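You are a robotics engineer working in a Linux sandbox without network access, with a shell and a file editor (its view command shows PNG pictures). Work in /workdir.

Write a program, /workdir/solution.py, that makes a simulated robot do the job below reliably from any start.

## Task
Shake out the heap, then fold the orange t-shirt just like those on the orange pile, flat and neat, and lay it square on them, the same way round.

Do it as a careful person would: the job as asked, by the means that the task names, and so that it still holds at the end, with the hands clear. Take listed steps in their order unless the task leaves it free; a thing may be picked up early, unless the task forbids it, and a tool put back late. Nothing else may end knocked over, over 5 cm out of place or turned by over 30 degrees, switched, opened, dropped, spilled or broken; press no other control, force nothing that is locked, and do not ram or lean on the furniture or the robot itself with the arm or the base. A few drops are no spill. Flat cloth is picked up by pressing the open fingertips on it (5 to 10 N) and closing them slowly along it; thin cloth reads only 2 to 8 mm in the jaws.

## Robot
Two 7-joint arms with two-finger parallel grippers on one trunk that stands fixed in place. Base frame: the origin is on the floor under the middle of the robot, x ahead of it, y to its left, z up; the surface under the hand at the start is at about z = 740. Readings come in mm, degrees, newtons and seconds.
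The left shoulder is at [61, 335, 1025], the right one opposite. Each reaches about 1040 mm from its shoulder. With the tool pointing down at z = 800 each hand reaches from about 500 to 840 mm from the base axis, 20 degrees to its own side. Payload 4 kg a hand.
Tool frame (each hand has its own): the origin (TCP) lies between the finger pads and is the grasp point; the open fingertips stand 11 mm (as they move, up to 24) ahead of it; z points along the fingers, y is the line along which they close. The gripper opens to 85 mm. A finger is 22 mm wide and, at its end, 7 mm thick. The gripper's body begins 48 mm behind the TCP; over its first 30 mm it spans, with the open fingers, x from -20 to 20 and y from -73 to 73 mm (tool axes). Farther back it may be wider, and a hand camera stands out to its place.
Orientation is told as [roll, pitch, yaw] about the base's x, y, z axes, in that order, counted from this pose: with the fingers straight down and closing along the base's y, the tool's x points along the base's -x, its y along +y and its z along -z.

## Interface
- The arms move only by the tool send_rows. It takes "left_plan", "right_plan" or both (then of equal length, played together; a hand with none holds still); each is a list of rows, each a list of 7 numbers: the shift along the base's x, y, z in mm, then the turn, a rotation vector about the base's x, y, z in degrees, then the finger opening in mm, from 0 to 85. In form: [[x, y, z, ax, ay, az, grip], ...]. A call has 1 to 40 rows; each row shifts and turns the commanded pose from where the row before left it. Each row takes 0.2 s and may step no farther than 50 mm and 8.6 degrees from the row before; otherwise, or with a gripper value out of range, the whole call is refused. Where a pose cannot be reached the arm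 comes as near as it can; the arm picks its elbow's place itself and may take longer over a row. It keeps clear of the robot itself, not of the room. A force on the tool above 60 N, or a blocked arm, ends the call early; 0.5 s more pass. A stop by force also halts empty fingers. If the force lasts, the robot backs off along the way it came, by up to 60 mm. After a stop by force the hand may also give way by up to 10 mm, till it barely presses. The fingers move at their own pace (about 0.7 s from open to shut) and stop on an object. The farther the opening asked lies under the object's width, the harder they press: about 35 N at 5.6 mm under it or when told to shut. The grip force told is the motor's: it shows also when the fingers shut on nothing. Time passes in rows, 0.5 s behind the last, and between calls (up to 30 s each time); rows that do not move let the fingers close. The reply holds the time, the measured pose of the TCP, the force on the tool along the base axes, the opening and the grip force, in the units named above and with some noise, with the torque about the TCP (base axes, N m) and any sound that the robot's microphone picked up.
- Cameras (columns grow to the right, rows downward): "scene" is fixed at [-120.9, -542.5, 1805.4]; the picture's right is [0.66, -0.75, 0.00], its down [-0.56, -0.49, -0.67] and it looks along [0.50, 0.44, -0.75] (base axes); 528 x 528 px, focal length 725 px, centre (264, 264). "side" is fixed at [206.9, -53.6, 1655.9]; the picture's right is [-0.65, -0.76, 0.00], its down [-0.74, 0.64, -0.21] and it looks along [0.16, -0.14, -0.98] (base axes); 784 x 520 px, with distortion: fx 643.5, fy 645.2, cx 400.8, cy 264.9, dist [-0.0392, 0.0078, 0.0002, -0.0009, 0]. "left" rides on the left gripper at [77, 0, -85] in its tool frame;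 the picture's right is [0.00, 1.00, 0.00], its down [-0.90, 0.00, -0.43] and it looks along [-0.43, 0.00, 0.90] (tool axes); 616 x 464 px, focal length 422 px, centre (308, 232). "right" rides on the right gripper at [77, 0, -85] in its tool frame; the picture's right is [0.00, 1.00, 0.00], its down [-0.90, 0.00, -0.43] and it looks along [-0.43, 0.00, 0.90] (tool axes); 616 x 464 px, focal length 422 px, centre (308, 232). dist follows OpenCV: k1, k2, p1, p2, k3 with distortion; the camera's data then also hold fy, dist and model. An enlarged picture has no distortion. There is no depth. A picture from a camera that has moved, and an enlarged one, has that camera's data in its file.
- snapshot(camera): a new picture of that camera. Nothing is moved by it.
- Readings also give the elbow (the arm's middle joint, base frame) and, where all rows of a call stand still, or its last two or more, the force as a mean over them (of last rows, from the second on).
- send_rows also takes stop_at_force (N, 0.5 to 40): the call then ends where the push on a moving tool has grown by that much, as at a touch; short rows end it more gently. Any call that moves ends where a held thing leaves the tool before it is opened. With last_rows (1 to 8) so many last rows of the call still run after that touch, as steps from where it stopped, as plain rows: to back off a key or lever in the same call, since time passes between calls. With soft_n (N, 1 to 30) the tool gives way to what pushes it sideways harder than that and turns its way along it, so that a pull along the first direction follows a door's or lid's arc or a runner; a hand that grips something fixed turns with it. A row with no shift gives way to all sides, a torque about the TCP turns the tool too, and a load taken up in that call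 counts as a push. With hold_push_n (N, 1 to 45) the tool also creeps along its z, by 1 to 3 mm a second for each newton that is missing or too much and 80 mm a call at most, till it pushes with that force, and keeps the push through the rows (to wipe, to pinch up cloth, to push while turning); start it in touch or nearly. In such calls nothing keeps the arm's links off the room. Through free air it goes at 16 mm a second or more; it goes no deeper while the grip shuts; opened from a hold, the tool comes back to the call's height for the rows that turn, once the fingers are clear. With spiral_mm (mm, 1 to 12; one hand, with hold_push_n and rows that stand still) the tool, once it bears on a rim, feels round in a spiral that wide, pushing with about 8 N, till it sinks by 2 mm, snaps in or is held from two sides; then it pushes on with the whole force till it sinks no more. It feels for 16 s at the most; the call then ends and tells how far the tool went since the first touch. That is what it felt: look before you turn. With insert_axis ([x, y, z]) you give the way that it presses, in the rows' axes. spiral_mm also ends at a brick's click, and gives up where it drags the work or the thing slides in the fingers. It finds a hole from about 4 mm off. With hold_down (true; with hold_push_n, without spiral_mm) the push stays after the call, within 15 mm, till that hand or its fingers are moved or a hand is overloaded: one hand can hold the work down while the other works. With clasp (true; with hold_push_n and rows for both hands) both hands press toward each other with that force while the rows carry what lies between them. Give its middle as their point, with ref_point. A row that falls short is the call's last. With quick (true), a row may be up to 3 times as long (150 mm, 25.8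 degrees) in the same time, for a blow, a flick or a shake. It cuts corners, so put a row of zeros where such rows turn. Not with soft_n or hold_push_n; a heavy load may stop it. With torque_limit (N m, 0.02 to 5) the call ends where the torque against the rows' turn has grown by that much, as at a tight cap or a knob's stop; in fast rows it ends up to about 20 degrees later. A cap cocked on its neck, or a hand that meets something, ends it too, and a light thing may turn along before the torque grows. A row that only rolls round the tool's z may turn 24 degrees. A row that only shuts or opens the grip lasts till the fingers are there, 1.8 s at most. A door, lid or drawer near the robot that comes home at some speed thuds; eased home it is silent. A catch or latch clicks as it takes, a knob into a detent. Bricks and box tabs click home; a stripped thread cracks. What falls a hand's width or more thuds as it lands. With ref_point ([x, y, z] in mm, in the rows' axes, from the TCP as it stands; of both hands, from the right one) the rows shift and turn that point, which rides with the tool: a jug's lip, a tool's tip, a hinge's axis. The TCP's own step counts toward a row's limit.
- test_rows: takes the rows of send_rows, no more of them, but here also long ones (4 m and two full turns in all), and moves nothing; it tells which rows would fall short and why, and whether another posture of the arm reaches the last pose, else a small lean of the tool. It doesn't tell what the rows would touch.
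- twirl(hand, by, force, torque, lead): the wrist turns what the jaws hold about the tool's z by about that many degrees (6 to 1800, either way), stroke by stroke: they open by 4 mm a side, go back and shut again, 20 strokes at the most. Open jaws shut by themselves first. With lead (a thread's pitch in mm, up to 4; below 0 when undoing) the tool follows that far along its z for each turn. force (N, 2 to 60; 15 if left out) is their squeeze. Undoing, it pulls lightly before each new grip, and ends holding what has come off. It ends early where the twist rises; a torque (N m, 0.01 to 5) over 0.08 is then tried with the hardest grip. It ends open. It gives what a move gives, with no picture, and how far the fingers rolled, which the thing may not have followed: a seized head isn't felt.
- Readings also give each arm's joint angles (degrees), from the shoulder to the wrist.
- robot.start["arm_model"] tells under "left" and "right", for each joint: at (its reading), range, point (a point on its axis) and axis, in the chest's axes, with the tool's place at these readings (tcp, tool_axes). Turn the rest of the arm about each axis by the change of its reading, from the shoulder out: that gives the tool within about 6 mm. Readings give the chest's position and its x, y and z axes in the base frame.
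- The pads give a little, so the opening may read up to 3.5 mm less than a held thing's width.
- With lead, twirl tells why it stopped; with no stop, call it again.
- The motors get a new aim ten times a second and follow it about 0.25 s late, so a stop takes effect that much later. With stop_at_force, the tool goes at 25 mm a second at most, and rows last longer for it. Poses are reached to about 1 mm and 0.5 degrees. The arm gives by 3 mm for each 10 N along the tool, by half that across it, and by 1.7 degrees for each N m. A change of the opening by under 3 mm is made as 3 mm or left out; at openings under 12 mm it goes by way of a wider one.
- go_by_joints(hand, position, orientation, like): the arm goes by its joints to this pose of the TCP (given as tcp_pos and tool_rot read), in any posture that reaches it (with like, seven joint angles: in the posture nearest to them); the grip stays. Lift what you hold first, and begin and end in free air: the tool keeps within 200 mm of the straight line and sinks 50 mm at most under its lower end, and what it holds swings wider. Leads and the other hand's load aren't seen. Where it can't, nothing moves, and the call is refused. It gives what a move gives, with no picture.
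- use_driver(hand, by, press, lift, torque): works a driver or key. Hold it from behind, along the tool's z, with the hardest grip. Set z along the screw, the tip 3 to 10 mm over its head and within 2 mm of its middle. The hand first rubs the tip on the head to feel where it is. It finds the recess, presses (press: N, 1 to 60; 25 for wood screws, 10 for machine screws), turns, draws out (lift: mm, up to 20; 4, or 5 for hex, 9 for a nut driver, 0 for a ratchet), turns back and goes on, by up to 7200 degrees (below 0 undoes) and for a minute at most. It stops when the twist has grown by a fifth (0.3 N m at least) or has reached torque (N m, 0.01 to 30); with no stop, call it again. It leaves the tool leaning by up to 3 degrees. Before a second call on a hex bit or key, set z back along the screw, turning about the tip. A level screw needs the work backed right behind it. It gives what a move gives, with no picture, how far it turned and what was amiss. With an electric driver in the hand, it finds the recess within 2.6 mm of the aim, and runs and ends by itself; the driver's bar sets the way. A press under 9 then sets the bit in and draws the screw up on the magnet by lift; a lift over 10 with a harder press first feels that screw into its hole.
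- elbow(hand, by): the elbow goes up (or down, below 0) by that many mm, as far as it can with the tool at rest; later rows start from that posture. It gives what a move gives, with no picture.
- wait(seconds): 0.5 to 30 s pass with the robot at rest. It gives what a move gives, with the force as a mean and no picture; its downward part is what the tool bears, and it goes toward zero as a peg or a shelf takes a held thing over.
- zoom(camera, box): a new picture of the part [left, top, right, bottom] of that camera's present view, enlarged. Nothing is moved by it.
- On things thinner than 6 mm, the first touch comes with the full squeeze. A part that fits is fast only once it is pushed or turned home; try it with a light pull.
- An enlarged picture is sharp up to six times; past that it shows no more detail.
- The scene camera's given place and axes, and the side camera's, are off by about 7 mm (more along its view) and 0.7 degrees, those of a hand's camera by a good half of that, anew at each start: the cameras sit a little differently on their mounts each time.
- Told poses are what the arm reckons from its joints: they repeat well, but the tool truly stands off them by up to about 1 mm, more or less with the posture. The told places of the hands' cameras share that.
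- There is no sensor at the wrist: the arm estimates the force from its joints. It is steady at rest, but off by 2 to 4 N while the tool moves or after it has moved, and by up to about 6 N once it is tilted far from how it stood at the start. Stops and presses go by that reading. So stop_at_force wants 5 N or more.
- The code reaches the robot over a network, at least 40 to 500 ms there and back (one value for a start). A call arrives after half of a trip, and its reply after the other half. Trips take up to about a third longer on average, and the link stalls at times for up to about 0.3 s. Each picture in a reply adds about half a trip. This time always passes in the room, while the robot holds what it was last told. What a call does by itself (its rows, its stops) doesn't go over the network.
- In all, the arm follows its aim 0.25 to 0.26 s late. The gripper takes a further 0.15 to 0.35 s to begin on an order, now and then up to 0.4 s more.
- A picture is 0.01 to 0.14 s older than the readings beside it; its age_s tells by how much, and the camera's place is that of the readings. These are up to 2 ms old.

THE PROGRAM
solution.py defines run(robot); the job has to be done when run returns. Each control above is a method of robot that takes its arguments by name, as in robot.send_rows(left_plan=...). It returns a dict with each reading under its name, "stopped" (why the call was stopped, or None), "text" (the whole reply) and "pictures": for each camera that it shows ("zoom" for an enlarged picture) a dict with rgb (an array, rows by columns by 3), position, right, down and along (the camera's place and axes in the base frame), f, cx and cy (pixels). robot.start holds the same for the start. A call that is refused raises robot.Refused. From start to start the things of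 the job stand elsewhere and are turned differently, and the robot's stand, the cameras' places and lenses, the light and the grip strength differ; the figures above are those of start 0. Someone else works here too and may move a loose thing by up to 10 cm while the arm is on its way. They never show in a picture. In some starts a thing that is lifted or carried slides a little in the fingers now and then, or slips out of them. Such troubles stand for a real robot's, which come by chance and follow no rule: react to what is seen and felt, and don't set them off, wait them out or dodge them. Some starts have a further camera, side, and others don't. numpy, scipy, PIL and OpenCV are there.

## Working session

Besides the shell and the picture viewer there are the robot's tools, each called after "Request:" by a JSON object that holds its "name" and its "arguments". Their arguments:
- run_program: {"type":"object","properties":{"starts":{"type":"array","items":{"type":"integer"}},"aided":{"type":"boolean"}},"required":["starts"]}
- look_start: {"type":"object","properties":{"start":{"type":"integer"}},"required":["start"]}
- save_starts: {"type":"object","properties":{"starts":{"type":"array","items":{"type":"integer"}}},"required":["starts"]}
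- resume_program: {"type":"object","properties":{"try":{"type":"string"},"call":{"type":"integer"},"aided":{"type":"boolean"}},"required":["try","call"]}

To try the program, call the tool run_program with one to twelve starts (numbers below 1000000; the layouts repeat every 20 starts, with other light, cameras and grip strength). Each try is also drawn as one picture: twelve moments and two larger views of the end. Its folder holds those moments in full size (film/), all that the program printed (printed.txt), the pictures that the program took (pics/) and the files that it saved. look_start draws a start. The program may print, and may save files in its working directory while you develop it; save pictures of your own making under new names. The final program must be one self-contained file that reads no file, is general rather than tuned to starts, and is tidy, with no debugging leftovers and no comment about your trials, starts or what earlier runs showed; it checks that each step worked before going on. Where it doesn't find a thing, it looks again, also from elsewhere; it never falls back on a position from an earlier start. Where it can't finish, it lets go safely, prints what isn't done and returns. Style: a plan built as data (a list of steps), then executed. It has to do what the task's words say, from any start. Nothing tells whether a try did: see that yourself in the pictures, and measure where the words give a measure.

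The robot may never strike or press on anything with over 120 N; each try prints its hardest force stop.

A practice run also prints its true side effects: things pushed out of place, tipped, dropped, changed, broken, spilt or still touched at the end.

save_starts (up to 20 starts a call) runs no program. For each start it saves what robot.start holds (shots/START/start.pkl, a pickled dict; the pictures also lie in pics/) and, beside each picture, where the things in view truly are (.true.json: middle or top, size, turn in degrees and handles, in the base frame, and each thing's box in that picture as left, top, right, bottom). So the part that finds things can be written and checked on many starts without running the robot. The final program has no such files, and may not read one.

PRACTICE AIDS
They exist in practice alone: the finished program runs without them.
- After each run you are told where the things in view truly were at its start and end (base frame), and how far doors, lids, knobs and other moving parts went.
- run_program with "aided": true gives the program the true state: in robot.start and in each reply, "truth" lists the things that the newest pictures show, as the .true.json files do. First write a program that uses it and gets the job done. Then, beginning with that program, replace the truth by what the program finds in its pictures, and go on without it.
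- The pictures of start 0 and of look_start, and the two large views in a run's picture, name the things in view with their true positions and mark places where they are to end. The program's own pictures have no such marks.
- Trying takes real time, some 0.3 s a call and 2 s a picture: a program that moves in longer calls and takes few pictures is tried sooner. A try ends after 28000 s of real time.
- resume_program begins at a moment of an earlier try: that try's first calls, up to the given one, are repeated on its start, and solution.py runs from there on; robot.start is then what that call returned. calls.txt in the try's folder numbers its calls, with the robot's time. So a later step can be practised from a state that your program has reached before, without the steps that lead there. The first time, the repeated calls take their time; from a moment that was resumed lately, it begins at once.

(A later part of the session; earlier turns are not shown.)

```bash
cd /workdir; sed -n 1,420p dev/src/e_job.py
```

```text
# ---------------------------------------------------------------- the job

X, Y = np.eye(2)
FOLDED_SIZE = np.array([207.0, 236.0])      # width and length of a folded shirt
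FOLD_LINE = 94.0                            # from the middle line to each side fold
PRINT_TO_COLLAR = 123.0
PILE_TOP = TABLE_Z + 40
WORK_X = 495.0
SHAKE_Z = 1260.0
LAID_TO_X = 705.0                           # where the held edge ends after a shake
SHOULDER_HOLD = 142.0                       # from the nape to the points that it is laid flat from
HOLD_APART = 160.0                          # between the hands on the folded shirt
SPLAY = 18.0                                # the slope of the shoulders
OVERSHOOT = 36.0                            # the collar is carried this far past the hem
# The hands' way over the table's edge: how far inside it, how high, and how far the far hand leans aside.
LAY_WAY = [(-45, 1190), (-45, 1105), (60, 1070), (250, 905, 22), (400, 830, 12), (470, 805), (468, 753), (490, 750)]
# Their way over the pile's edge: how far behind and above it, in shares of the length that hangs.
DRAW_WAY = [(-0.06, 0.86), (0.14, 0.83), (0.45, 0.64), (0.74, 0.32), (0.88, 0.1), (0.98, 0.04)]

Pile = namedtuple("Pile", "frame size patch")


def box_of(patch):
    """Frame and size of the smallest rectangle round a patch; the axis is along one side."""
    centre, size, turn = cv2.minAreaRect(patch.hull.astype(np.float32))
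    return Frame(np.array(centre), toward(turn + 90)), np.array(size)


def print_place(patch, frame):
    """The u of the print's middle, the v of its upper edge, and its turn, in a frame."""
    points = patch.printed[np.linalg.norm(patch.printed - np.median(patch.printed, axis=0), axis=1) < 100]
    u, v = frame.local(points)
    turn = cv2.minAreaRect(np.column_stack([u, v]).astype(np.float32))[2]
    return np.percentile(u, [1, 99]).mean(), np.percentile(v, 99), (turn + 45) % 90 - 45


def pair_at(centre, turn, span, z, yaws):
    """Both hands a span apart; at turn 0 the left one is on the left."""
    return {h: Spot(np.asarray(centre) + SIDE[h] * toward(turn + 90) * span / 2, z, yaw + turn)
            for h, yaw in zip(HANDS, yaws)}


def hands_for(points):
    """Two points in the order left, right, and the turn of that pair; the arms do not cross."""
    def turn_of(pair):
        return wrap(heading(pair[0] - pair[1]) - 90)

    def reach(pair):
        return max(gap(p, shoulder_of(h)[:2]) for h, p in zip(HANDS, pair)) + 8 * max(abs(turn_of(pair)) - 90, 0)

    left, right = min((points, points[::-1]), key=reach)
    return left, right, turn_of((left, right))


def yaws_for(*turns):
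    """Hand yaws, counted from the pair's turn, that keep the wrists in range through these turns."""
    def fitting(own):
        return 90 if min(own) > -50 else 270 if max(own) < 30 else HOME_YAW

    return fitting(turns), -fitting(np.negative(turns))


class Job:
    def __init__(self, robot):
        self.arms = Arms(robot)
        self.random = np.random.default_rng(1)
        self.table_left = None      # y of the table's free edge
        self.pile = None
        self.shirt = None           # the shirt as last seen
        self.frame = None           # its frame while it is being folded
        self.missed = []            # holds that have failed since the shirt was last moved
        self.used = []              # where the last holds lie, and how often in a row each was used
        self.thin_spreads = 0       # how often in a row both hands have left it twisted
        self.lays = 0               # how often it has been laid out from its shoulders

    @property
    def middle(self):
        """The middle of the free part of the table."""
        return np.array([WORK_X, self.table_left - 300])

    # ------------------------------------------------------------ looking

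    def cloth_seen(self, pictures, z):
        on_table = (MAP_Y < self.table_left + 6) & (MAP_X > 185) & (MAP_X < 848)
        masks = [cloth_in(top_view(p, z) * on_table[..., None]) for p in pictures]
        return np.any([m[0] for m in masks], axis=0), np.any([m[1] for m in masks], axis=0)

    def find_table(self):
        for y in (-20, 180):
            pictures = self.arms.look_down("left", np.array([WORK_X, y]))
            view = top_view(pictures[0], TABLE_Z)[(MAP_X[:, 0] > 420) & (MAP_X[:, 0] < 800)]
            green = (view[..., 1] > 1.12 * view[..., 0] + 2).mean(axis=0) > 0.35
            seen = (view.max(axis=2) > 0).mean(axis=0) > 0.9
            if green.any() and MAP_Y[0, green].max() < MAP_Y[0, seen].max() - 20:
                self.table_left = float(MAP_Y[0, green].max())
                return self.arms.go_home(["left"])
        raise Setback("the table's edge is not in view")

    def pile_in(self, pictures):
        for patch in patches(*self.cloth_seen(pictures, PILE_TOP - 8)):
            frame, size = box_of(patch)
            if np.abs(np.sort(size) - FOLDED_SIZE).max() > 35 or patch.area < 0.85 * size.prod():
                continue
            if len(patch.printed) < 500:
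                continue
            to_collar = frame.origin - patch.printed.mean(axis=0)
            quarter = round(wrap(heading(to_collar) - heading(frame.axis)) / 90)
            axis = toward(heading(frame.axis) + 90 * quarter)
            return Pile(Frame(frame.origin, axis), size[::-1] if quarter % 2 else size, patch)
        return None

    def find_pile(self):
        """Find the pile from high up, then measure it from straight above."""
        places = [np.array([x, self.table_left - inside]) for x, inside in ((450, 740), (560, 640), (380, 820))]
        if self.pile:
            places.insert(0, self.pile.frame.origin)
        for place in places:
            rough = self.pile_in(self.arms.look_down("right", place))
            if rough and gap(rough.frame.origin, place) > 25:
                rough = self.pile_in(self.arms.look_down("right", rough.frame.origin)) or rough
            if rough:
                self.pile = rough
                break
        self.arms.go_home(["right"])
        if not rough:
            raise Setback("the pile is not in view")

    def look(self, z=TABLE_Z + 6):
        """Find the shirt on the free part of the table."""
        for shift in (40, -120):
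            pictures = self.arms.look_down("left", self.middle + [0, shift])
            cloth, pale = self.cloth_seen(pictures, z)
            found = patches(cloth & (self.pile.patch.distance > 28), pale, 8000)
            if found:
                self.shirt = found[0]
                self.arms.grip["left"] = 85.0
                self.arms.travel([{"left": Spot(self.middle + [-60, 250], 1020, 130)}], within=np.inf)
                return self.shirt
        self.arms.go_home(["left"])
        raise Setback("the shirt is not in view")

    def calibrate(self, hand, point, z):
        """Find a camera's error from two views of the same cloth, with the hand turned between them."""
        centres = []
        for yaw in (SIDE[hand] * 90, 180):
            found = patches(*self.cloth_seen(self.arms.look_down(hand, point, yaw), z))
            centres += sorted((p.centre for p in found), key=lambda centre: gap(centre, point))[:1]
        self.arms.go_home([hand])
        if len(centres) < 2 or gap(*centres) > 28:
            raise Setback("two views of the same cloth do not agree")
        self.arms.sight_error[hand] += np.linalg.solve(np.eye(2) - turning(SIDE[hand] * 90 - 180),
                                                       centres[1] - centres[0])

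    def survey(self):
        for hand in HANDS:
            self.arms.unwind(hand)
        self.find_table()
        self.find_pile()
        self.calibrate("right", self.pile.frame.origin, PILE_TOP)
        self.look(TABLE_Z + 25)
        self.calibrate("left", np.minimum(self.shirt.centre, [440, np.inf]), TABLE_Z + 25)

    def fetch(self):
        """Take the shirt off the pile, by a part that lies beside it or else by its top."""
        pile = self.pile
        cloth, pale = self.cloth_seen(self.arms.look_down("right", pile.frame.origin), TABLE_Z + 20)
        beside = patches(cloth & (pile.patch.distance > 35), pale, 3000)
        if beside:
            point, floor = beside[0].points[np.argmin(beside[0].distance[beside[0].mask])], TABLE_Z
        else:
            point, floor = pile.frame.world(*self.random.uniform(-55, 55, 2)), PILE_TOP
        self.arms.go_home()
        self.arms.pinch({"right": Pinch(point, -HOME_YAW)}, 44, floor=floor)
        self.used = [(end, 1) for end in self.trail("right")]
        self.arms.go_home()

    def find_shirt(self):
        """See the shirt on the free part of the table; fetch it there if it lies on the pile."""
        try:
            if self.pile.patch.outside(*self.look(TABLE_Z + 20).outline.T).min() > 32:
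                return
        except Setback:
            pass
        self.fetch()
        self.look(TABLE_Z + 20)

    # ------------------------------------------------------------ shaking out

    def trail(self, hand):
        """Shake the shirt from one hand and lay it out in a line, its lowest point first."""
        yaw = SIDE[hand] * HOME_YAW
        start = self.middle + [-165, -SIDE[hand] * 205]
        end = self.middle + [200, SIDE[hand] * 180]
        over = self.middle - [60, 0]
        self.arms.travel([self.arms.raised([hand], 70), {hand: Spot(over, 1150, yaw)}, {hand: Spot(over, 1360, yaw)}])
        self.arms.shake([hand], X)
        self.arms.travel([{hand: Spot(start, 1350, yaw)}, {hand: Spot(end, TABLE_Z + 25, yaw)}])
        self.arms.let_go([hand], 50)
        return [end]

    def hang_from(self, corner):
        near_left = gap(corner, shoulder_of("left")[:2]) < 790
        hand = "left" if near_left else "right"
        if hand == "right":
            self.arms.go_home(["left"])
        inward = self.shirt.inward(corner)
        self.arms.pinch({hand: Pinch(corner + 20 * inward, yaw_closing_along(hand, left_of(inward)))}, 40)
        return self.trail(hand)

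    def spread_from(self, corners, turn):
        """Shake the shirt out between both hands and draw it over the table, away from the robot."""
        left, right = (c + 22 * self.shirt.inward(c) for c in corners)
        yaws, span = yaws_for(turn, 0), 0.94 * gap(left, right)
        self.arms.pinch({"left": Pinch(left, yaws[0] + turn), "right": Pinch(right, yaws[1] + turn)}, 40)

        def at(x, z):
            return pair_at([x, self.middle[1] - 10], 0, span, z, yaws)

        halfway = pair_at((left + right) / 4 + self.middle / 2, turn / 2, span, 950, yaws)
        self.arms.travel([self.arms.raised(HANDS, 70), halfway, at(450, 1100), at(430, SHAKE_Z)])
        self.arms.shake(HANDS, X, 1)
        span = 0.965 * self.arms.pull_taut(570)
        self.arms.travel([at(430, SHAKE_Z)])
        self.arms.shake(HANDS, X)
        hang = np.interp(span, [400, 490], [430, 310])
        self.arms.travel([at(x, TABLE_Z + 20 + hang * share) for x, share in
                          ((300, 1.12), (290, 1), (400, 0.84), (520, 0.56), (640, 0.18), (LAID_TO_X, 0))])
        self.arms.check_hold(HANDS)
        self.arms.let_go(HANDS, 45)
        return [spot.point for spot in at(LAID_TO_X, TABLE_Z).values()]

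    def worth(self, corner):
        """Sharp corners that are easy to reach and have not just failed make good holds."""
        x, y = corner
        awkward = max(x - 755, 250 - x, y - self.table_left + 15, 0)
        failed = sum(gap(corner, point) < 50 for point in self.missed)
        return -500 * self.shirt.bluntness(corner) - 4 * awkward - 200 * failed + self.random.normal(0, 10)

    def uses(self, corner):
        return max((count for point, count in self.used if gap(corner, point) < 70), default=0)

    def next_holds(self):
        """Opposite corners where the pattern shows them; else what hung lowest, with a corner far from it."""
        shirt, lie = self.shirt, Lie(self.shirt)
        corners = shirt.corners(14)
        pairs = [(-70 * (self.uses(a) ** 2 + self.uses(b) ** 2), a, b)
                 for i, a in enumerate(corners) for b in corners[:i]]
        for side in (1, -1):
            diagonal = [(side * HEM_CORNER[0], HEM_CORNER[1]), (-side * CUFF_TOP[0], CUFF_TOP[1])]
            if lie.error < 10.5 and all(lie.is_bare(*p) for p in diagonal):
                a, b = (shirt.nearest_edge(lie.place(*p)) for p in diagonal)
                pairs.append((60 - 300 * min(self.uses(a), self.uses(b)), a, b))
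        # Of a shirt laid out lengthwise, one diagonal keeps the yoke's upper face up; the other turns it over.
        keep_face = (len(shirt.printed) < 200) == (self.lays % 4 != 3)

        def merit(pair):
            bonus, a, b = pair
            if len(self.used) == 2:
                bonus += 1.2 * (LAID_TO_X - min(a[0], b[0]))
            if self.lays and not self.used:
                turn = hands_for([a, b])[2]
                bonus += 100 * ((turn > 0) == keep_face) - 4 * abs(abs(turn) - 51)
            return bonus + gap(a, b) + self.worth(a) + self.worth(b) - 300 * (gap(a, b) < 290)

        return max(pairs, key=merit)[1:]

    def shake_out(self):
        """Lift and shake the shirt by the best holds that show."""
        *holds, turn = hands_for(self.next_holds())
        after_spread = len(self.used) == 2
        self.thin_spreads = self.thin_spreads + 1 if after_spread and self.shirt.area < 80000 else 0
        one_handed = gap(*holds) < 290 or self.thin_spreads > 2
        if one_handed:
            holds = [max(holds, key=lambda p: self.worth(p) + (-p[0] if after_spread else gap(p, self.shirt.centre)))]
        counts = [self.uses(p) + 1 for p in holds]
        self.missed += holds
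        ends = self.hang_from(holds[0]) if one_handed else self.spread_from(holds, turn)
        self.used, self.missed = list(zip(ends, counts)), []
        self.arms.go_home()
        self.look()

    def shoulders_show(self):
        if not Lie(self.shirt).shoulders_free():
            return "the shoulders do not lie free yet"

    # ------------------------------------------------------------ laying flat

    def shoulder_holds(self):
        """Two points just inside the shoulders, the way to the collar, and whether the print faces up."""
        shirt = self.shirt
        place = Lie(shirt).place
        ends = [place(side * SHOULDER[0], SHOULDER[1]) for side in (1, -1)]
        up = left_of(unit(ends[0] - ends[1]))
        up *= np.sign(up @ (place(0, 450) - place(0, 400)))
        yoke = Profile(shirt, Frame((ends[0] + ends[1]) / 2, up))
        middle = yoke.collar()
        nape = yoke.frame.world(middle, yoke.end(1, middle))
        off = np.abs(np.linalg.norm(shirt.outline - nape, axis=1) - SHOULDER_HOLD) + np.maximum(-60 - yoke.v, 0)
        edges = [shirt.outline[np.argmin(off + 999 * (side * (yoke.u - middle) < 0))] for side in (1, -1)]
        chest = np.linalg.norm(shirt.printed - place(*CHEST), axis=1) < 85
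        return [p + 18 * shirt.inward(p, 25) for p in edges], up, chest.sum() > 40

    def lay_flat(self):
        """Hang the shirt from its shoulders, and draw it over the table's edge, front down."""
        holds, up, print_up = self.shoulder_holds()
        left, right, turn = hands_for(holds)
        front = -up if print_up else up
        end_turn = -90 if front @ toward(turn) > 0 else 90
        yaws, span = yaws_for(turn, 0, end_turn), max(gap(left, right), 275)
        self.arms.pinch({"left": Pinch(left, yaws[0] + turn), "right": Pinch(right, yaws[1] + turn)}, 30)
        self.used, self.lays = [], self.lays + 1

        def at(inside, z, aside=0, x=WORK_X, turn=end_turn):
            pair = pair_at([x, self.table_left - inside], turn, span, z, yaws)
            return {**pair, "right": pair["right"]._replace(aside=aside * (turn > 0))}

        halfway = pair_at((left + right) / 4 + self.middle / 2, turn / 2, span, 950, yaws)
        self.arms.travel([self.arms.raised(HANDS, 70), halfway,
                          at(240, 1100, x=450, turn=0), at(220, SHAKE_Z, x=430, turn=0)])
        self.arms.shake(HANDS, X)
        self.arms.travel([at(110, 1220, x=430, turn=end_turn * 0.6), at(20, 1215, x=450)]
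                         + [at(*stage) for stage in LAY_WAY], 48)
        self.arms.check_hold(HANDS)
        self.arms.let_go(HANDS, 28)
        self.arms.go_home()
        self.look()

    def lies_flat(self):
        self.frame, error = flat_frame(self.shirt)
        shape = Profile(self.shirt, self.frame)
        if error > 7.5:
            return "it does not lie spread"
        if len(self.shirt.printed) > 200:
            return "the print faces up"
        if abs(wrap(heading(self.frame.axis) + 90)) > 20:
            return "it lies askew"
        hem = [shape.end(-1, u) for u in range(-110, 111, 22)]
        top = [shape.end(1, side * 52, 12) for side in (1, -1)]
        if not (np.ptp(hem) < 22 and min(top) - np.median(hem) > 452):
            return "the hem or the collar is turned under"
        if min(shape.side(1, v) + shape.side(-1, v) for v in range(20, 400, 20)) < 320:
            return "a side is turned under"
        for side in (1, -1):
            if max(shape.side(side, v) for v in range(270, 400, 10)) < 195:
                return "a sleeve is hidden"

    # ------------------------------------------------------------ folding

    def fold_over(self, pinches, goals, onward, arch, width=32.0, aside=0.0):
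        """Pinch, carry in an arch to the goals, and brush the edge down, onward."""
        self.arms.pinch(pinches, width, aside=aside)

        def on_arch(hand, angle):
            pinch, goal = pinches[hand], goals[hand]
            done, rise = angle / np.pi, arch * gap(goal.point, pinch.point) * np.sin(angle)
            return Spot(pinch.point + (goal.point - pinch.point) * (1 - np.cos(angle)) / 2,
                        np.interp(done, [0, 1], [TABLE_Z + 4, goal.z]) + rise,
                        np.interp(done, [0, 1], [pinch.yaw, goal.yaw]), aside * np.sin(angle) * (hand == "right"))

        self.arms.travel([{h: on_arch(h, angle) for h in HANDS} for angle in np.linspace(0, np.pi, 7)[1:]], 25)
        self.arms.check_hold(HANDS)
        self.arms.let_go(HANDS, 28, 32 * onward)
        self.arms.go_home()

    def fold_side(self, side):
        """Fold one side with its sleeve onto the back."""
        frame, shape = self.frame, Profile(self.shirt, self.frame)
        outward = -left_of(frame.axis) * side
        hem_v = shape.end(-1, side * 125) + 25
        hem_u = shape.side(side, hem_v) - 24
        edge, inward = shape.along_outline(frame.world(side * SHOULDER[0], SHOULDER[1]), 120, side)
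        on_sleeve = edge + 22 * inward
        sleeve_u, sleeve_v = np.abs(frame.local(on_sleeve))
        slack = max(240 - sleeve_u, 0) / 4
        pinches = {"left": Pinch(frame.world(side * hem_u, hem_v), yaw_closing_along("left", outward), outward),
                   "right": Pinch(on_sleeve, yaw_closing_along("right", outward), outward)}
        goals = {"left": Spot(frame.world(side * (2 * FOLD_LINE - hem_u), hem_v),
                              TABLE_Z + 16, pinches["left"].yaw),
                 "right": Spot(frame.world(side * (2 * FOLD_LINE - sleeve_u - slack), sleeve_v),
                               TABLE_Z + (18 if side < 0 else 27), pinches["right"].yaw)}
        self.fold_over(pinches, goals, -outward, 0.3)
        self.look(TABLE_Z + 8)

    def side_is_straight(self, side):
        shape = Profile(self.shirt, self.frame)
        reach = np.array([shape.side(side, v) for v in range(25, 430, 15)])
        if reach.max() > FOLD_LINE + 20 or reach.min() < FOLD_LINE - 22:
            return "the fold is not straight"

    def square_frame(self, first, last):
        """Set the frame midway between the two long edges, as they run from v = first to last."""
        shape = Profile(self.shirt, self.frame)
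        along = np.arange(first, last, 10.0)
        slope, offset = np.polyfit(along, [(shape.side(1, v) - shape.side(-1, v)) / 2 for v in along], 1)
        origin = self.frame.world(offset, 0)
        self.frame = Frame(origin, unit(self.frame.world(offset + slope, 1) - origin))
        return Profile(self.shirt, self.frame)

    def collar_pinches(self, inset):
        """Pinches on the two shoulders of the folded shirt, square to their slope; the left hand takes the nearer."""
        shape, pinches = Profile(self.shirt, self.frame), {}
        for hand in HANDS:
            side = SIDE[hand] * np.sign(self.frame.axis[1])
            u, outward = -side * HOLD_APART / 2, toward(heading(self.frame.axis) + side * SPLAY)
            pinches[hand] = Pinch(self.frame.world(u, shape.end(1, u) - inset),
                                  yaw_closing_along(hand, outward, 180), outward)
        return pinches

    def fold_in_half(self):
        """Fold the collar's end over onto the hem."""
        shape = self.square_frame(30, 420)
        hem = np.median([shape.end(-1, u) for u in range(-80, 81, 20)])
        top = np.mean([shape.end(1, side * COLLAR_TIP[0], 12) for side in (1, -1)])
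        pinches = self.collar_pinches(32)
        goals = {}
        for hand, pinch in pinches.items():
            u, v = self.frame.local(pinch.point)
            goals[hand] = Spot(self.frame.world(u, hem - OVERSHOOT + top - v), TABLE_Z + 30,
                               pinch.yaw + 2 * SIDE[hand] * SPLAY)
```

```bash
cd /workdir; sed -n 420,560p dev/src/e_job.py; echo ------; cat dev/wrap.py; echo -----; cat dev/x.py; echo ----; cat dev/xbase.py; echo; cat dev/mk.sh
```

```text
                               pinch.yaw + 2 * SIDE[hand] * SPLAY)
        self.fold_over(pinches, goals, -self.frame.axis, 0.21, 42, 18)
        self.look(TABLE_Z + 15)
        self.frame = Frame(self.shirt.centre, -self.frame.axis)
        self.square_frame(-90, 70)

    def is_neat(self):
        shape = Profile(self.shirt, self.frame)
        size = np.array([np.ptp(shape.u), np.ptp(shape.v)])
        if np.abs(size - FOLDED_SIZE).max() > 18 or self.shirt.area < 0.84 * size.prod():
            return "the folded shirt measures %.0f by %.0f" % tuple(size)
        if len(self.shirt.printed) < 1500:
            return "the print does not show"
        middle, top, turn = print_place(self.shirt, self.frame)
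        if abs(middle) > 14 or abs(turn) > 7:
            return "the upper half lies askew"
        if abs(shape.v.max() - top - PRINT_TO_COLLAR) > 13:
            return "the collar does not lie at the end"

    # ------------------------------------------------------------ stacking

    def stack(self):
        """Carry the shirt by its fold, and draw it over the pile's far edge onto the pile."""
        self.find_pile()
        shape, pile, turn = Profile(self.shirt, self.frame), self.pile.frame, heading(self.frame.axis)
        across = {h: -SIDE[h] * HOLD_APART / 2 for h in HANDS}
        folds = {h: shape.end(-1, across[h]) for h in HANDS}
        pinches = {h: Pinch(self.frame.world(across[h], folds[h] + 28),
                            yaw_closing_along(h, self.frame.axis, 180), -self.frame.axis) for h in HANDS}
        self.arms.pinch(pinches, 45, 8, aside=12)
        collar, hang = shape.v.max(), {h: shape.v.max() - folds[h] - 28 for h in HANDS}

        def held(place, facing, floor, out, up, aside=(0, 0)):
            """The hands, these shares of the shirt's length behind and above a place."""
            frame = Frame(place, toward(facing))
            return {h: Spot(frame.world(across[h], -out * hang[h]), floor + 14 + up * hang[h],
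                            pinches[h].yaw + facing - turn, lean) for h, lean in zip(HANDS, aside)}

        def lifting(share, out, up, aside):
            return held(self.frame.origin + toward(turn * share) * collar, turn * share, TABLE_Z, out, up, (0, aside))

        facing, half = heading(pile.axis), (collar - np.mean(list(folds.values()))) / 2
        end = pile.world(0, half + 3)
        self.arms.travel([lifting(1, 0.98, 0.12, 10), lifting(0.7, 0.94, 0.3, 15), lifting(0.3, 0.75, 0.65, 10),
                          lifting(0, 0.45, 1, 0), lifting(0, 0.3, 1.3, 0), held(end, facing, PILE_TOP, -0.06, 1.1)], 32)
        self.arms.travel([held(end, facing, PILE_TOP, out, up, (15 * out, 0)) for out, up in DRAW_WAY], 22)
        self.arms.check_hold(HANDS)
        self.arms.let_go(HANDS, 45, -18 * pile.axis)
        self.arms.go_home()

    def lies_on_pile(self):
        """The print tells where the shirt lies on the pile; the outline, whether anything sticks out."""
        pile = self.pile.frame
        found = patches(*self.cloth_seen(self.arms.look_down("right", pile.origin), PILE_TOP + 18))
        self.arms.go_home(["right"])
        if not found or len(found[0].printed) < 0.75 * len(self.shirt.printed):
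            return "the print does not show"
        shape, before = Profile(found[0], pile), Profile(self.shirt, self.frame)
        middle, top, turn = print_place(found[0], pile)
        top_before = print_place(self.shirt, self.frame)[1] - (before.v.min() + before.v.max()) / 2
        if abs(middle) > 16 or abs(top - top_before) > 16 or abs(turn) > 8:
            return "it does not lie square on the pile"
        if np.abs(shape.u).max() > 122 or np.abs(shape.v).max() > 135:
            return "it sticks out"

    # ------------------------------------------------------------ after a setback

    def put_down(self):
        """Lay whatever is held on the free part of the table, and take the hands away."""
        arms = self.arms
        holding = [h for h in HANDS if arms.holds(h)]
        if len(holding) == 2:
            low = {h: arms.spot(h)._replace(z=float(np.clip(arms.spot(h).z - 60, 900, 1100))) for h in HANDS}
            shift = self.middle - (low["left"].point + low["right"].point) / 2
            arms.travel([low] + [{h: Spot(spot.point + shift, z, spot.yaw) for h, spot in low.items()}
                                 for z in (1000, TABLE_Z + 60)], 30, np.inf)
            arms.let_go(HANDS, 50)
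        elif holding:
            hand, other = holding[0], HANDS[holding[0] == "left"]
            arms.grip[other] = 85.0
            arms.travel([arms.raised(HANDS, 50),
                         {hand: Spot(self.middle, 1150, SIDE[hand] * HOME_YAW), other: arms.home_spot(other)}],
                        within=np.inf)
            self.trail(hand)
        arms.go_home()

    def recover(self):
        for _ in range(3):
            try:
                self.put_down()
                return
            except (Setback, self.arms.robot.Refused) as trouble:
                print("  while recovering:", trouble)


# ---------------------------------------------------------------- the plan

# A check tells what is amiss, or nothing. A step that fails its check goes back to its fallback;
# one that breaks off goes back to finding the shirt. Each may fail only so often.
Step = namedtuple("Step", "name action check fallback tries args", defaults=((),))

PLAN = [
    Step("survey", Job.survey, None, "survey", 4),
    Step("find the shirt", Job.find_shirt, None, "find the shirt", 8),
    Step("shake out", Job.shake_out, Job.shoulders_show, "shake out", 45),
    Step("lay flat", Job.lay_flat, Job.lies_flat, "shake out", 16),
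    Step("fold far side", Job.fold_side, Job.side_is_straight, "shake out", 6, (-1,)),
    Step("fold near side", Job.fold_side, Job.side_is_straight, "shake out", 6, (1,)),
    Step("fold in half", Job.fold_in_half, Job.is_neat, "shake out", 6),
    Step("stack", Job.stack, Job.lies_on_pile, "find the shirt", 4),
]


def run(robot):
    job = Job(robot)
    names = [step.name for step in PLAN]
    failures = Counter()
    index = 0
    while index < len(PLAN):
        step = PLAN[index]
        try:
            step.action(job, *step.args)
            amiss, back = step.check and step.check(job, *step.args), names.index(step.fallback)
        except (Setback, robot.Refused) as trouble:
            amiss, back = str(trouble), min(index, names.index("find the shirt"))
            job.recover()
        print(f"{step.name}: {amiss or 'done'}")
        failures[step.name] += bool(amiss)
        if failures[step.name] >= step.tries:
            print("Not done:", ", ".join(names[index:]))
            return
        index = back if amiss else index + 1
------

# ======== practice wrapper
import time as _time, pickle as _pickle, builtins as _b, traceback as _tb
_L=open('log.txt','a'); _T0=_time.time(); _S=dict(calls=0,n=0,truth=None,pile=None,t=0,stage='')
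def log(*a): _b.print(*a,file=_L,flush=True)
def print(*a):
    log('>>>',f"t={_S['t']:.0f} real={_time.time()-_T0:.0f} call={_S['calls']}",*a)
    if _time.time()-_T0>globals().get('REAL_LIMIT',1e9) and str(a[0]).startswith(('shake','find')): log('>>> t=0 real=0 call=0 Not done'); raise SystemExit
class _Robot:
    def __init__(s,r): s.r=r; s.start=r.start; s.Refused=r.Refused; s.keep(r.start); _S['t']=r.start['t']
    def keep(s,r):
        for t in r.get('truth') or []:
            if t['name']=='orange t-shirt': _S['truth']=t
            if t['name']=='folded orange t-shirt' and t['centre'][2]>765: _S['pile']=t
    def __getattr__(s,n):
        def f(**k):
            import sys
            try: L=getattr(s.r,n)(**k)
            except s.Refused as e: log('REFUSED',n,e); raise
            _S['calls']+=1; s.keep(L); _S['t']=L.get('t',_S['t'])
            if n not in('snapshot','zoom'):
                who=[]; fr=sys._getframe(1)
                while fr and len(who)<5:
                    if fr.f_code.co_name not in('send','move','f','run','_run','w'): who.append(fr.f_code.co_name)
                    if fr.f_code.co_name=='run': break
                    fr=fr.f_back
                hs=[h for h in HANDS if h+'_plan' in k or k.get('hand')==h]
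                log(f"#{_S['calls']} {n if n!='send_rows' else ''} {'<'.join(who)} t={L['t']} r={_time.time()-_T0:.0f} {'STOP '+L['stopped'][:90] if L['stopped'] and 'stop_at_force' not in k else ''}",*[f"| {h[0]} {np.round(L[h+'_tcp_pos']).astype(int)} {np.round(L[h+'_tool_rot']).astype(int)} F{L[h+'_force']} w{L[h+'_grip_width']} j{np.round(L[h+'_joint angles']).astype(int)}" for h in hs],[l[:200] for l in L['text'].split('\n') if 'reach' in l or 'sound' in l or 'heard' in l] or '')
            return L
        return f
_ld=Arms.look_down
def look_down(s,hand,point,yaw=180):
    P=_ld(s,hand,point,yaw); _S['n']+=1
    import sys; fr=sys._getframe(1); who=[]
    while fr and len(who)<2: who.append(fr.f_code.co_name); fr=fr.f_back
    name=who[1] if who[0]=='look' else who[0]
    J=_S.get('job')
    enc=[{**{k:v for k,v in p.items() if k!='rgb'},'png':cv2.imencode('.png',p['rgb'])[1]} for p in P]
    _pickle.dump(dict(P=enc,truth=_S['truth'],pile=_S['pile'],hand=hand,name=name,yl=J.table_left,frame=J.frame and tuple(J.frame),est=J.pile and (tuple(J.pile.frame),J.pile.size),call=_S['calls'],t=_S['t'],err=s.sight_error),open(f"L{_S['n']:02d}_{name}.pkl",'wb'))
    t=_S['truth']
    if t: log('TRUTH',_S['n'],name,f"call={_S['calls']}",{k:t[k] for k in('centre','own_corners','neck','lies_open','top_z','corners')})
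    return P
Arms.look_down=look_down
_ji=Job.__init__
def _init(s,r): _ji(s,r); _S['job']=s
Job.__init__=_init
_run=run
def run(robot):
    R=_Robot(robot)
    try:
        if 'prepare' in globals(): prepare(R)
        _run(R)
    except SystemExit: pass
    except Exception: log(_tb.format_exc()); _b.print(_tb.format_exc()[-120:])
    _b.print('t',_S['t'])
-----
REAL_LIMIT=2700
----
def side_views(J):
    A=J.arms; F=J.pile.frame
    for k,(hand,d,yaw) in enumerate((('left',(0,1),90),)):
        # camera low at the left side, looking toward -y
        ax=Rotation.from_euler('x',-45,degrees=True).as_matrix()@orientation(0,0,270)
        pos=np.r_[F.origin+[0,300],880]
        A.travel([{hand:Spot(pos[:2]+[0,60],950,200)}],within=np.inf)
        A.move([{hand:(pos,ax)}])
        p=A.robot.snapshot(camera=hand)['pictures'][hand]; cv2.imwrite(f'side{_S["n"]}.png',p['rgb'][:,:,::-1])
    A.go_home(['left'])
def resume(R,yl,stage):
    J=Job(R); J.table_left=yl; J.arms.go_home(); J.find_pile(); J.look(TABLE_Z+8)
    if stage=='strip':
        F,size=box_of(J.shirt); ax=F.axis if size[1]>size[0] else left_of(F.axis); ax=ax*-np.sign(ax[1])
        J.frame=Frame(F.origin-ax*max(size)/2,ax)
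    if stage=='package':
        J.look(TABLE_Z+15); F,size=box_of(J.shirt); ax=F.axis if abs(F.axis[1])>.7 else left_of(F.axis)
        J.frame=Frame(F.origin,ax*np.sign(ax[1])); J.square_frame(-90,70)
    return J

cd /workdir; cat dev/src/*.py > dev/sol.py
if [ "$1" = final ]; then cp dev/sol.py solution.py; else cat dev/sol.py dev/wrap.py dev/x.py > solution.py; fi
python3 -c "import ast;ast.parse(open('solution.py').read())"
```

```bash
cd /workdir; cat dev/v.py; echo -----; cat dev/res.py; echo ----; cat dev/pairs.py; echo ----; cat dev/g.py; cat dev/sum.sh; cat dev/lg.sh; bash dev/sum.sh 032
```

```text
import sys,glob,pickle,re; sys.path.insert(0,'/workdir/dev')
from mont import mont
exec(open('/workdir/dev/sol.py').read())
np.set_printoptions(precision=1,suppress=True)
def px(p): return int(round(p[1]-MAP_CORNER[1])),int(round(p[0]-MAP_CORNER[0]))
def load(f):
    d=pickle.load(open(f,'rb'))
    for p in d['P']: p['rgb']=cv2.imdecode(p['png'],1)
    return d
def job(d):
    J=Job.__new__(Job); J.table_left=d['yl']; J.frame=d['frame'] and Frame(*d['frame']); J.random=np.random.default_rng(1); return J
def pile_frame(d):
    t=d['pile']; return Frame(np.array(t['centre'][:2]),toward(t['yaw']+90))
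def shirt(d,z=746):
    J=job(d); c,p=J.cloth_seen(d['P'],z)
    if d['est']:
        u,v=Frame(*d['est'][0]).local(np.dstack([MAP_X,MAP_Y])); c&=(np.abs(u)>140)|(np.abs(v)>160)
    P=patches(c,p,8000); J.shirt=P[0] if P else None
    return J
def merged(d,z=746):
    a,b=[top_view(p,z) for p in d['P'][:2]]
    q=d['P'][0]; m=np.zeros(q['rgb'].shape,'u1'); m[285:,:165]=255; m[285:,435:]=255
    k=top_view({**q,'rgb':m},z)>100
    return np.where(k,b,a)
def tile(f,fit=True,txt=None):
    d=load(f)
    if d['hand']=='right':
        z=795 if 'lies' in d['name'] else 780
        o=np.ascontiguousarray(merged(d,z).clip(0,255).astype('u1')[:,:,::-1])
        if d['pile']:
            F=pile_frame(d); cv2.polylines(o,[np.array([px(F.world(a*107.5,b*122)) for a,b in((1,1),(1,-1),(-1,-1),(-1,1))])],True,(255,255,0),1); c=F.origin
        else: c=np.array(d['P'][0]['position'][:2])
        if d['truth']:
            for p in d['truth']['corners']: cv2.circle(o,px(p),3,(255,0,0),-1)
        o=np.pad(o,((200,200),(200,200),(0,0))); a,b=px(c)
        o=cv2.resize(o[b:b+400,a:a+400][::-1,::-1],(640,640))
    else:
        o=np.ascontiguousarray(merged(d).clip(0,255).astype('u1')[:,:,::-1]); yc=(d['yl'] or 300)-300; extra=''
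        if fit and d['yl'] and d['name']=='shake_out':
            J=shirt(d)
            if J.shirt:
                L=Lie(J.shirt); extra=f' {L.error:.1f}'
                if L.error<14: cv2.polylines(o,[np.array([px(p) for p in np.vstack(L.drape.folded(*PATTERN_EDGE.T)).T])],True,(255,255,255),2)
        if d['truth']:
            for p,c in zip(d['truth']['own_corners']+[d['truth']['neck']],[(255,0,0)]*2+[(0,255,0)]*2+[(255,0,255)]): cv2.circle(o,px(p),6,c,-1)
        o=np.ascontiguousarray(o[30:670,px((0,yc-320))[0]:px((0,yc+320))[0]][::-1,::-1])
        d['name']+=extra
    o=np.ascontiguousarray(o)
    cv2.putText(o,txt or f"{re.search(r'start(\d+)',f)[1]}:{re.search(r'/L(\d+)',f)[1]} {d['name']}",(8,630),0,1.2,(255,255,255),3)
    return o
def runs(r): return sorted(glob.glob(f'/workdir/runs/{r}_start*'),key=lambda s:int(s.split('start')[1]))
if __name__=='__main__':
    r,pat,cols=sys.argv[1],sys.argv[2],int(sys.argv[3]); rows=len(sys.argv)>4
    T=[]
    for d in runs(r):
        t=[tile(f) for f in sorted(glob.glob(d+'/L*.pkl')) if re.search(pat,f)]
        if rows: t=(t+[np.zeros((640,640,3),'u1')]*cols)[:cols]
        T+=t
    mont(T,cols=cols,w=min(640,1920//cols))
-----
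# python3 dev/res.py RUN... : package, final top view, side view
import sys; A=sys.argv[1:]; sys.argv=['']
exec(open('/workdir/dev/v.py').read().split("if __name__")[0])
T=[]
for r in A:
    for d in runs(r):
        for f in sorted(glob.glob(d+'/L*lies*')):
            T.append(tile(f)); n=int(re.search(r'/L(\d+)',f)[1])
            for g in glob.glob(d+f'/side{n}.png'): T.append(cv2.resize(cv2.imread(g)[::-1,::-1][144:464,148:468],(640,640)))
mont(T,cols=min(len(T),4),w=480 if len(T)>3 else 640)
----
# before/after of a step: python3 dev/pairs.py RUN regex first count
import sys; A=sys.argv[1:]; sys.argv=['']
exec(open('/workdir/dev/v.py').read().split("if __name__")[0])
T=[]
for d in runs(A[0]):
    F=sorted(glob.glob(d+'/L*.pkl'))
    T+=[(F[k-1],f) for k,f in enumerate(F) if re.search(A[1],f.split('/')[-1])]
print(len(T)); T=T[int(A[2]):int(A[2])+int(A[3])]
out=[]
for a,b in T:
    t=tile(a,fit=False)
    if 'lay' in b:
        d=load(a); J=shirt(d); holds,up,pu=J.shoulder_holds(); yc=d['yl']-300
        for p in holds: cv2.circle(t,(int(yc+320-p[1]),int(820-p[0])),9,(0,255,255),3)
        cv2.putText(t,'UP' if pu else 'down',(8,40),0,1.3,(0,255,255),3)
    out+=[t,tile(b,fit=False)]
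mont(out,cols=8,w=248)
----
# grid: python3 dev/g.py RUN starts cols [regex]
import sys; A=sys.argv[1:]; sys.argv=['']
exec(open('/workdir/dev/v.py').read().split("if __name__")[0])
T=[]; cols=int(A[2])
for s in A[1].split(','):
    t=[tile(f) for f in sorted(glob.glob(f'runs/{A[0]}_start{s}/L*.pkl')) if re.search(A[3] if len(A)>3 else 'shake|lay|recover|fold|lies',f.split('/')[-1])]
    n=-(-max(len(t),1)//cols)*cols
    T+=(t+[np.zeros((640,640,3),'u1')]*cols)[:n]
mont(T,cols=cols,w=min(640,1980//cols))
for d in $(ls -d /workdir/runs/$1_start* | sort -t t -k3 -V); do echo -n "${d##*start}: "; grep '>>>\|VARIANT\|Error' $d/log.txt | sed 's/>>> t=[0-9]* real=[0-9]* call=//; s/shake out: the shoulders do not lie free yet/s/; s/: done/+/; s/Not done.*/ND/' | cut -c1-110 | tr '\n' ';' ; echo; done
grep "^#\|>>>\|TRUTH\|Error\|VAR" /workdir/runs/$1_start${2:-*}/log.txt | tail -n +${3:-1} | grep -v "look_down<\|travel<look<\|<resume\| resume \|side_views" | sed "s/'own_corners'/own/; s/\.0\b//g" | cut -c1-370
20: 42 survey+;48 find the shirt+;64 s;83 s;102 s;122 s;141 s;162 s;181 s;203 s;222 shake out+;238 lay flat: it does not lie spread;258 shake out+;275 lay flat+;288 fold far side+;301 fold near side+;314 fold in half+;335 stack+;
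21: 47 survey+;53 find the shirt+;69 s;93 s;120 s;145 s;169 s;194 shake out+;210 lay flat: the hem or the collar is turned under;238 shake out+;254 lay flat+;267 fold far side+;280 fold near side+;288 fold in half: the fingers shut on nothing;294 find the shirt+;319 s;346 s;370 s;0 ND;
22: 47 survey+;53 find the shirt+;69 s;94 s;134 shake out+;149 lay flat+;163 fold far side+;176 fold near side+;189 fold in half+;210 stack: it sticks out;242 find the shirt+;269 s;295 s;319 shake out+;335 lay flat+;348 fold far side+;362 fold near side+;368 fold in half: the fingers shut on nothing;374 find the shirt+;397 s;421 s;0 ND;
23: 47 survey+;53 find the shirt+;69 s;97 s;122 shake out+;138 lay flat: it does not lie spread;165 shake out+;182 lay flat+;195 fold far side+;209 fold near side+;222 fold in half+;242 stack+;
25: 47 survey+;53 find the shirt+;69 s;94 shake out+;110 lay flat: a sleeve is hidden;136 shake out+;152 lay flat+;165 fold far side+;178 fold near side+;191 fold in half: the folded shirt measures 188 by 230;207 s;222 s;250 s;275 shake out+;291 lay flat+;304 fold far side+;317 fold near side+;330 fold in half: the folded shirt measures 194 by 237;346 s;370 s;0 ND;
26: 42 survey+;48 find the shirt+;63 s;90 s;113 s;140 s;164 s;188 s;213 shake out+;229 lay flat+;242 fold far side+;255 fold near side+;268 fold in half+;289 stack: it does not lie square on the pile;321 find the shirt+;344 s;373 s;0 ND;
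29: 42 survey+;48 find the shirt+;64 s;89 s;113 shake out+;129 lay flat: it does not lie spread;155 s;179 s;203 s;228 s;254 s;279 shake out+;294 lay flat: the hem or the collar is turned under;319 shake out+;335 lay flat: a sleeve is hidden;362 s;0 ND;
30: 47 survey+;53 find the shirt+;68 s;92 s;114 shake out+;129 lay flat: it does not lie spread;157 s;181 shake out+;197 lay flat: it does not lie spread;222 shake out+;239 lay flat+;252 fold far side+;265 fold near side+;278 fold in half+;299 stack: it sticks out;331 find the shirt+;356 s;388 s;0 ND;
32: 47 survey+;53 find the shirt+;68 s;97 s;124 shake out+;140 lay flat+;153 fold far side+;166 fold near side+;179 fold in half+;200 stack: it sticks out;223 find the shirt: the shirt slipped out of the fingers;229 find the shirt+;245 s;273 s;301 s;326 s;351 s;374 shake out+;0 ND;
33: 57 survey+;63 find the shirt+;78 s;107 s;134 shake out+;150 lay flat+;163 fold far side+;176 fold near side+;189 fold in half+;230 stack: it sticks out;262 find the shirt+;290 s;315 shake out+;330 lay flat: it does not lie spread;354 s;379 s;405 s;431 shake out+;0 ND;
36: 47 survey+;53 find the shirt+;68 s;96 s;122 shake out+;137 lay flat: it does not lie spread;161 s;185 s;211 shake out+;217 lay flat: the fingers shut on nothing;223 find the shirt+;247 s;270 s;298 shake out+;313 lay flat: the hem or the collar is turned under;339 shake out+;356 lay flat+;369 fold far side+;382 fold near side+;395 fold in half: the folded shirt measures 198 by 234;411 s;0 ND;
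39: 47 survey+;53 find the shirt+;69 s;94 s;121 shake out+;136 lay flat: the hem or the collar is turned under;158 shake out+;174 lay flat: the hem or the collar is turned under;198 shake out+;214 lay flat+;227 fold far side+;240 fold near side+;253 fold in half+;274 stack+;
```

```bash
cd /workdir; python3 dev/res.py 032; ls runs/032_start20; for s in 20 23 39; do grep -i "orange\|side" runs/032_start$s/*.txt | grep -v "log.txt" | head -8 | cut -c1-400; done
```

```text
L01_find_table.pkl
L02_find_pile.pkl
L03_calibrate.pkl
L04_calibrate.pkl
L05_survey.pkl
L06_calibrate.pkl
L07_calibrate.pkl
L08_find_shirt.pkl
L09_shake_out.pkl
L10_shake_out.pkl
L11_shake_out.pkl
L12_shake_out.pkl
L13_shake_out.pkl
L14_shake_out.pkl
L15_shake_out.pkl
L16_shake_out.pkl
L17_shake_out.pkl
L18_lay_flat.pkl
L19_shake_out.pkl
L20_lay_flat.pkl
L21_fold_side.pkl
L22_fold_side.pkl
L23_fold_in_half.pkl
L24_find_pile.pkl
L25_lies_on_pile.pkl
calls.txt
film
film.png
log.txt
pics
printed.txt
solution.py
```

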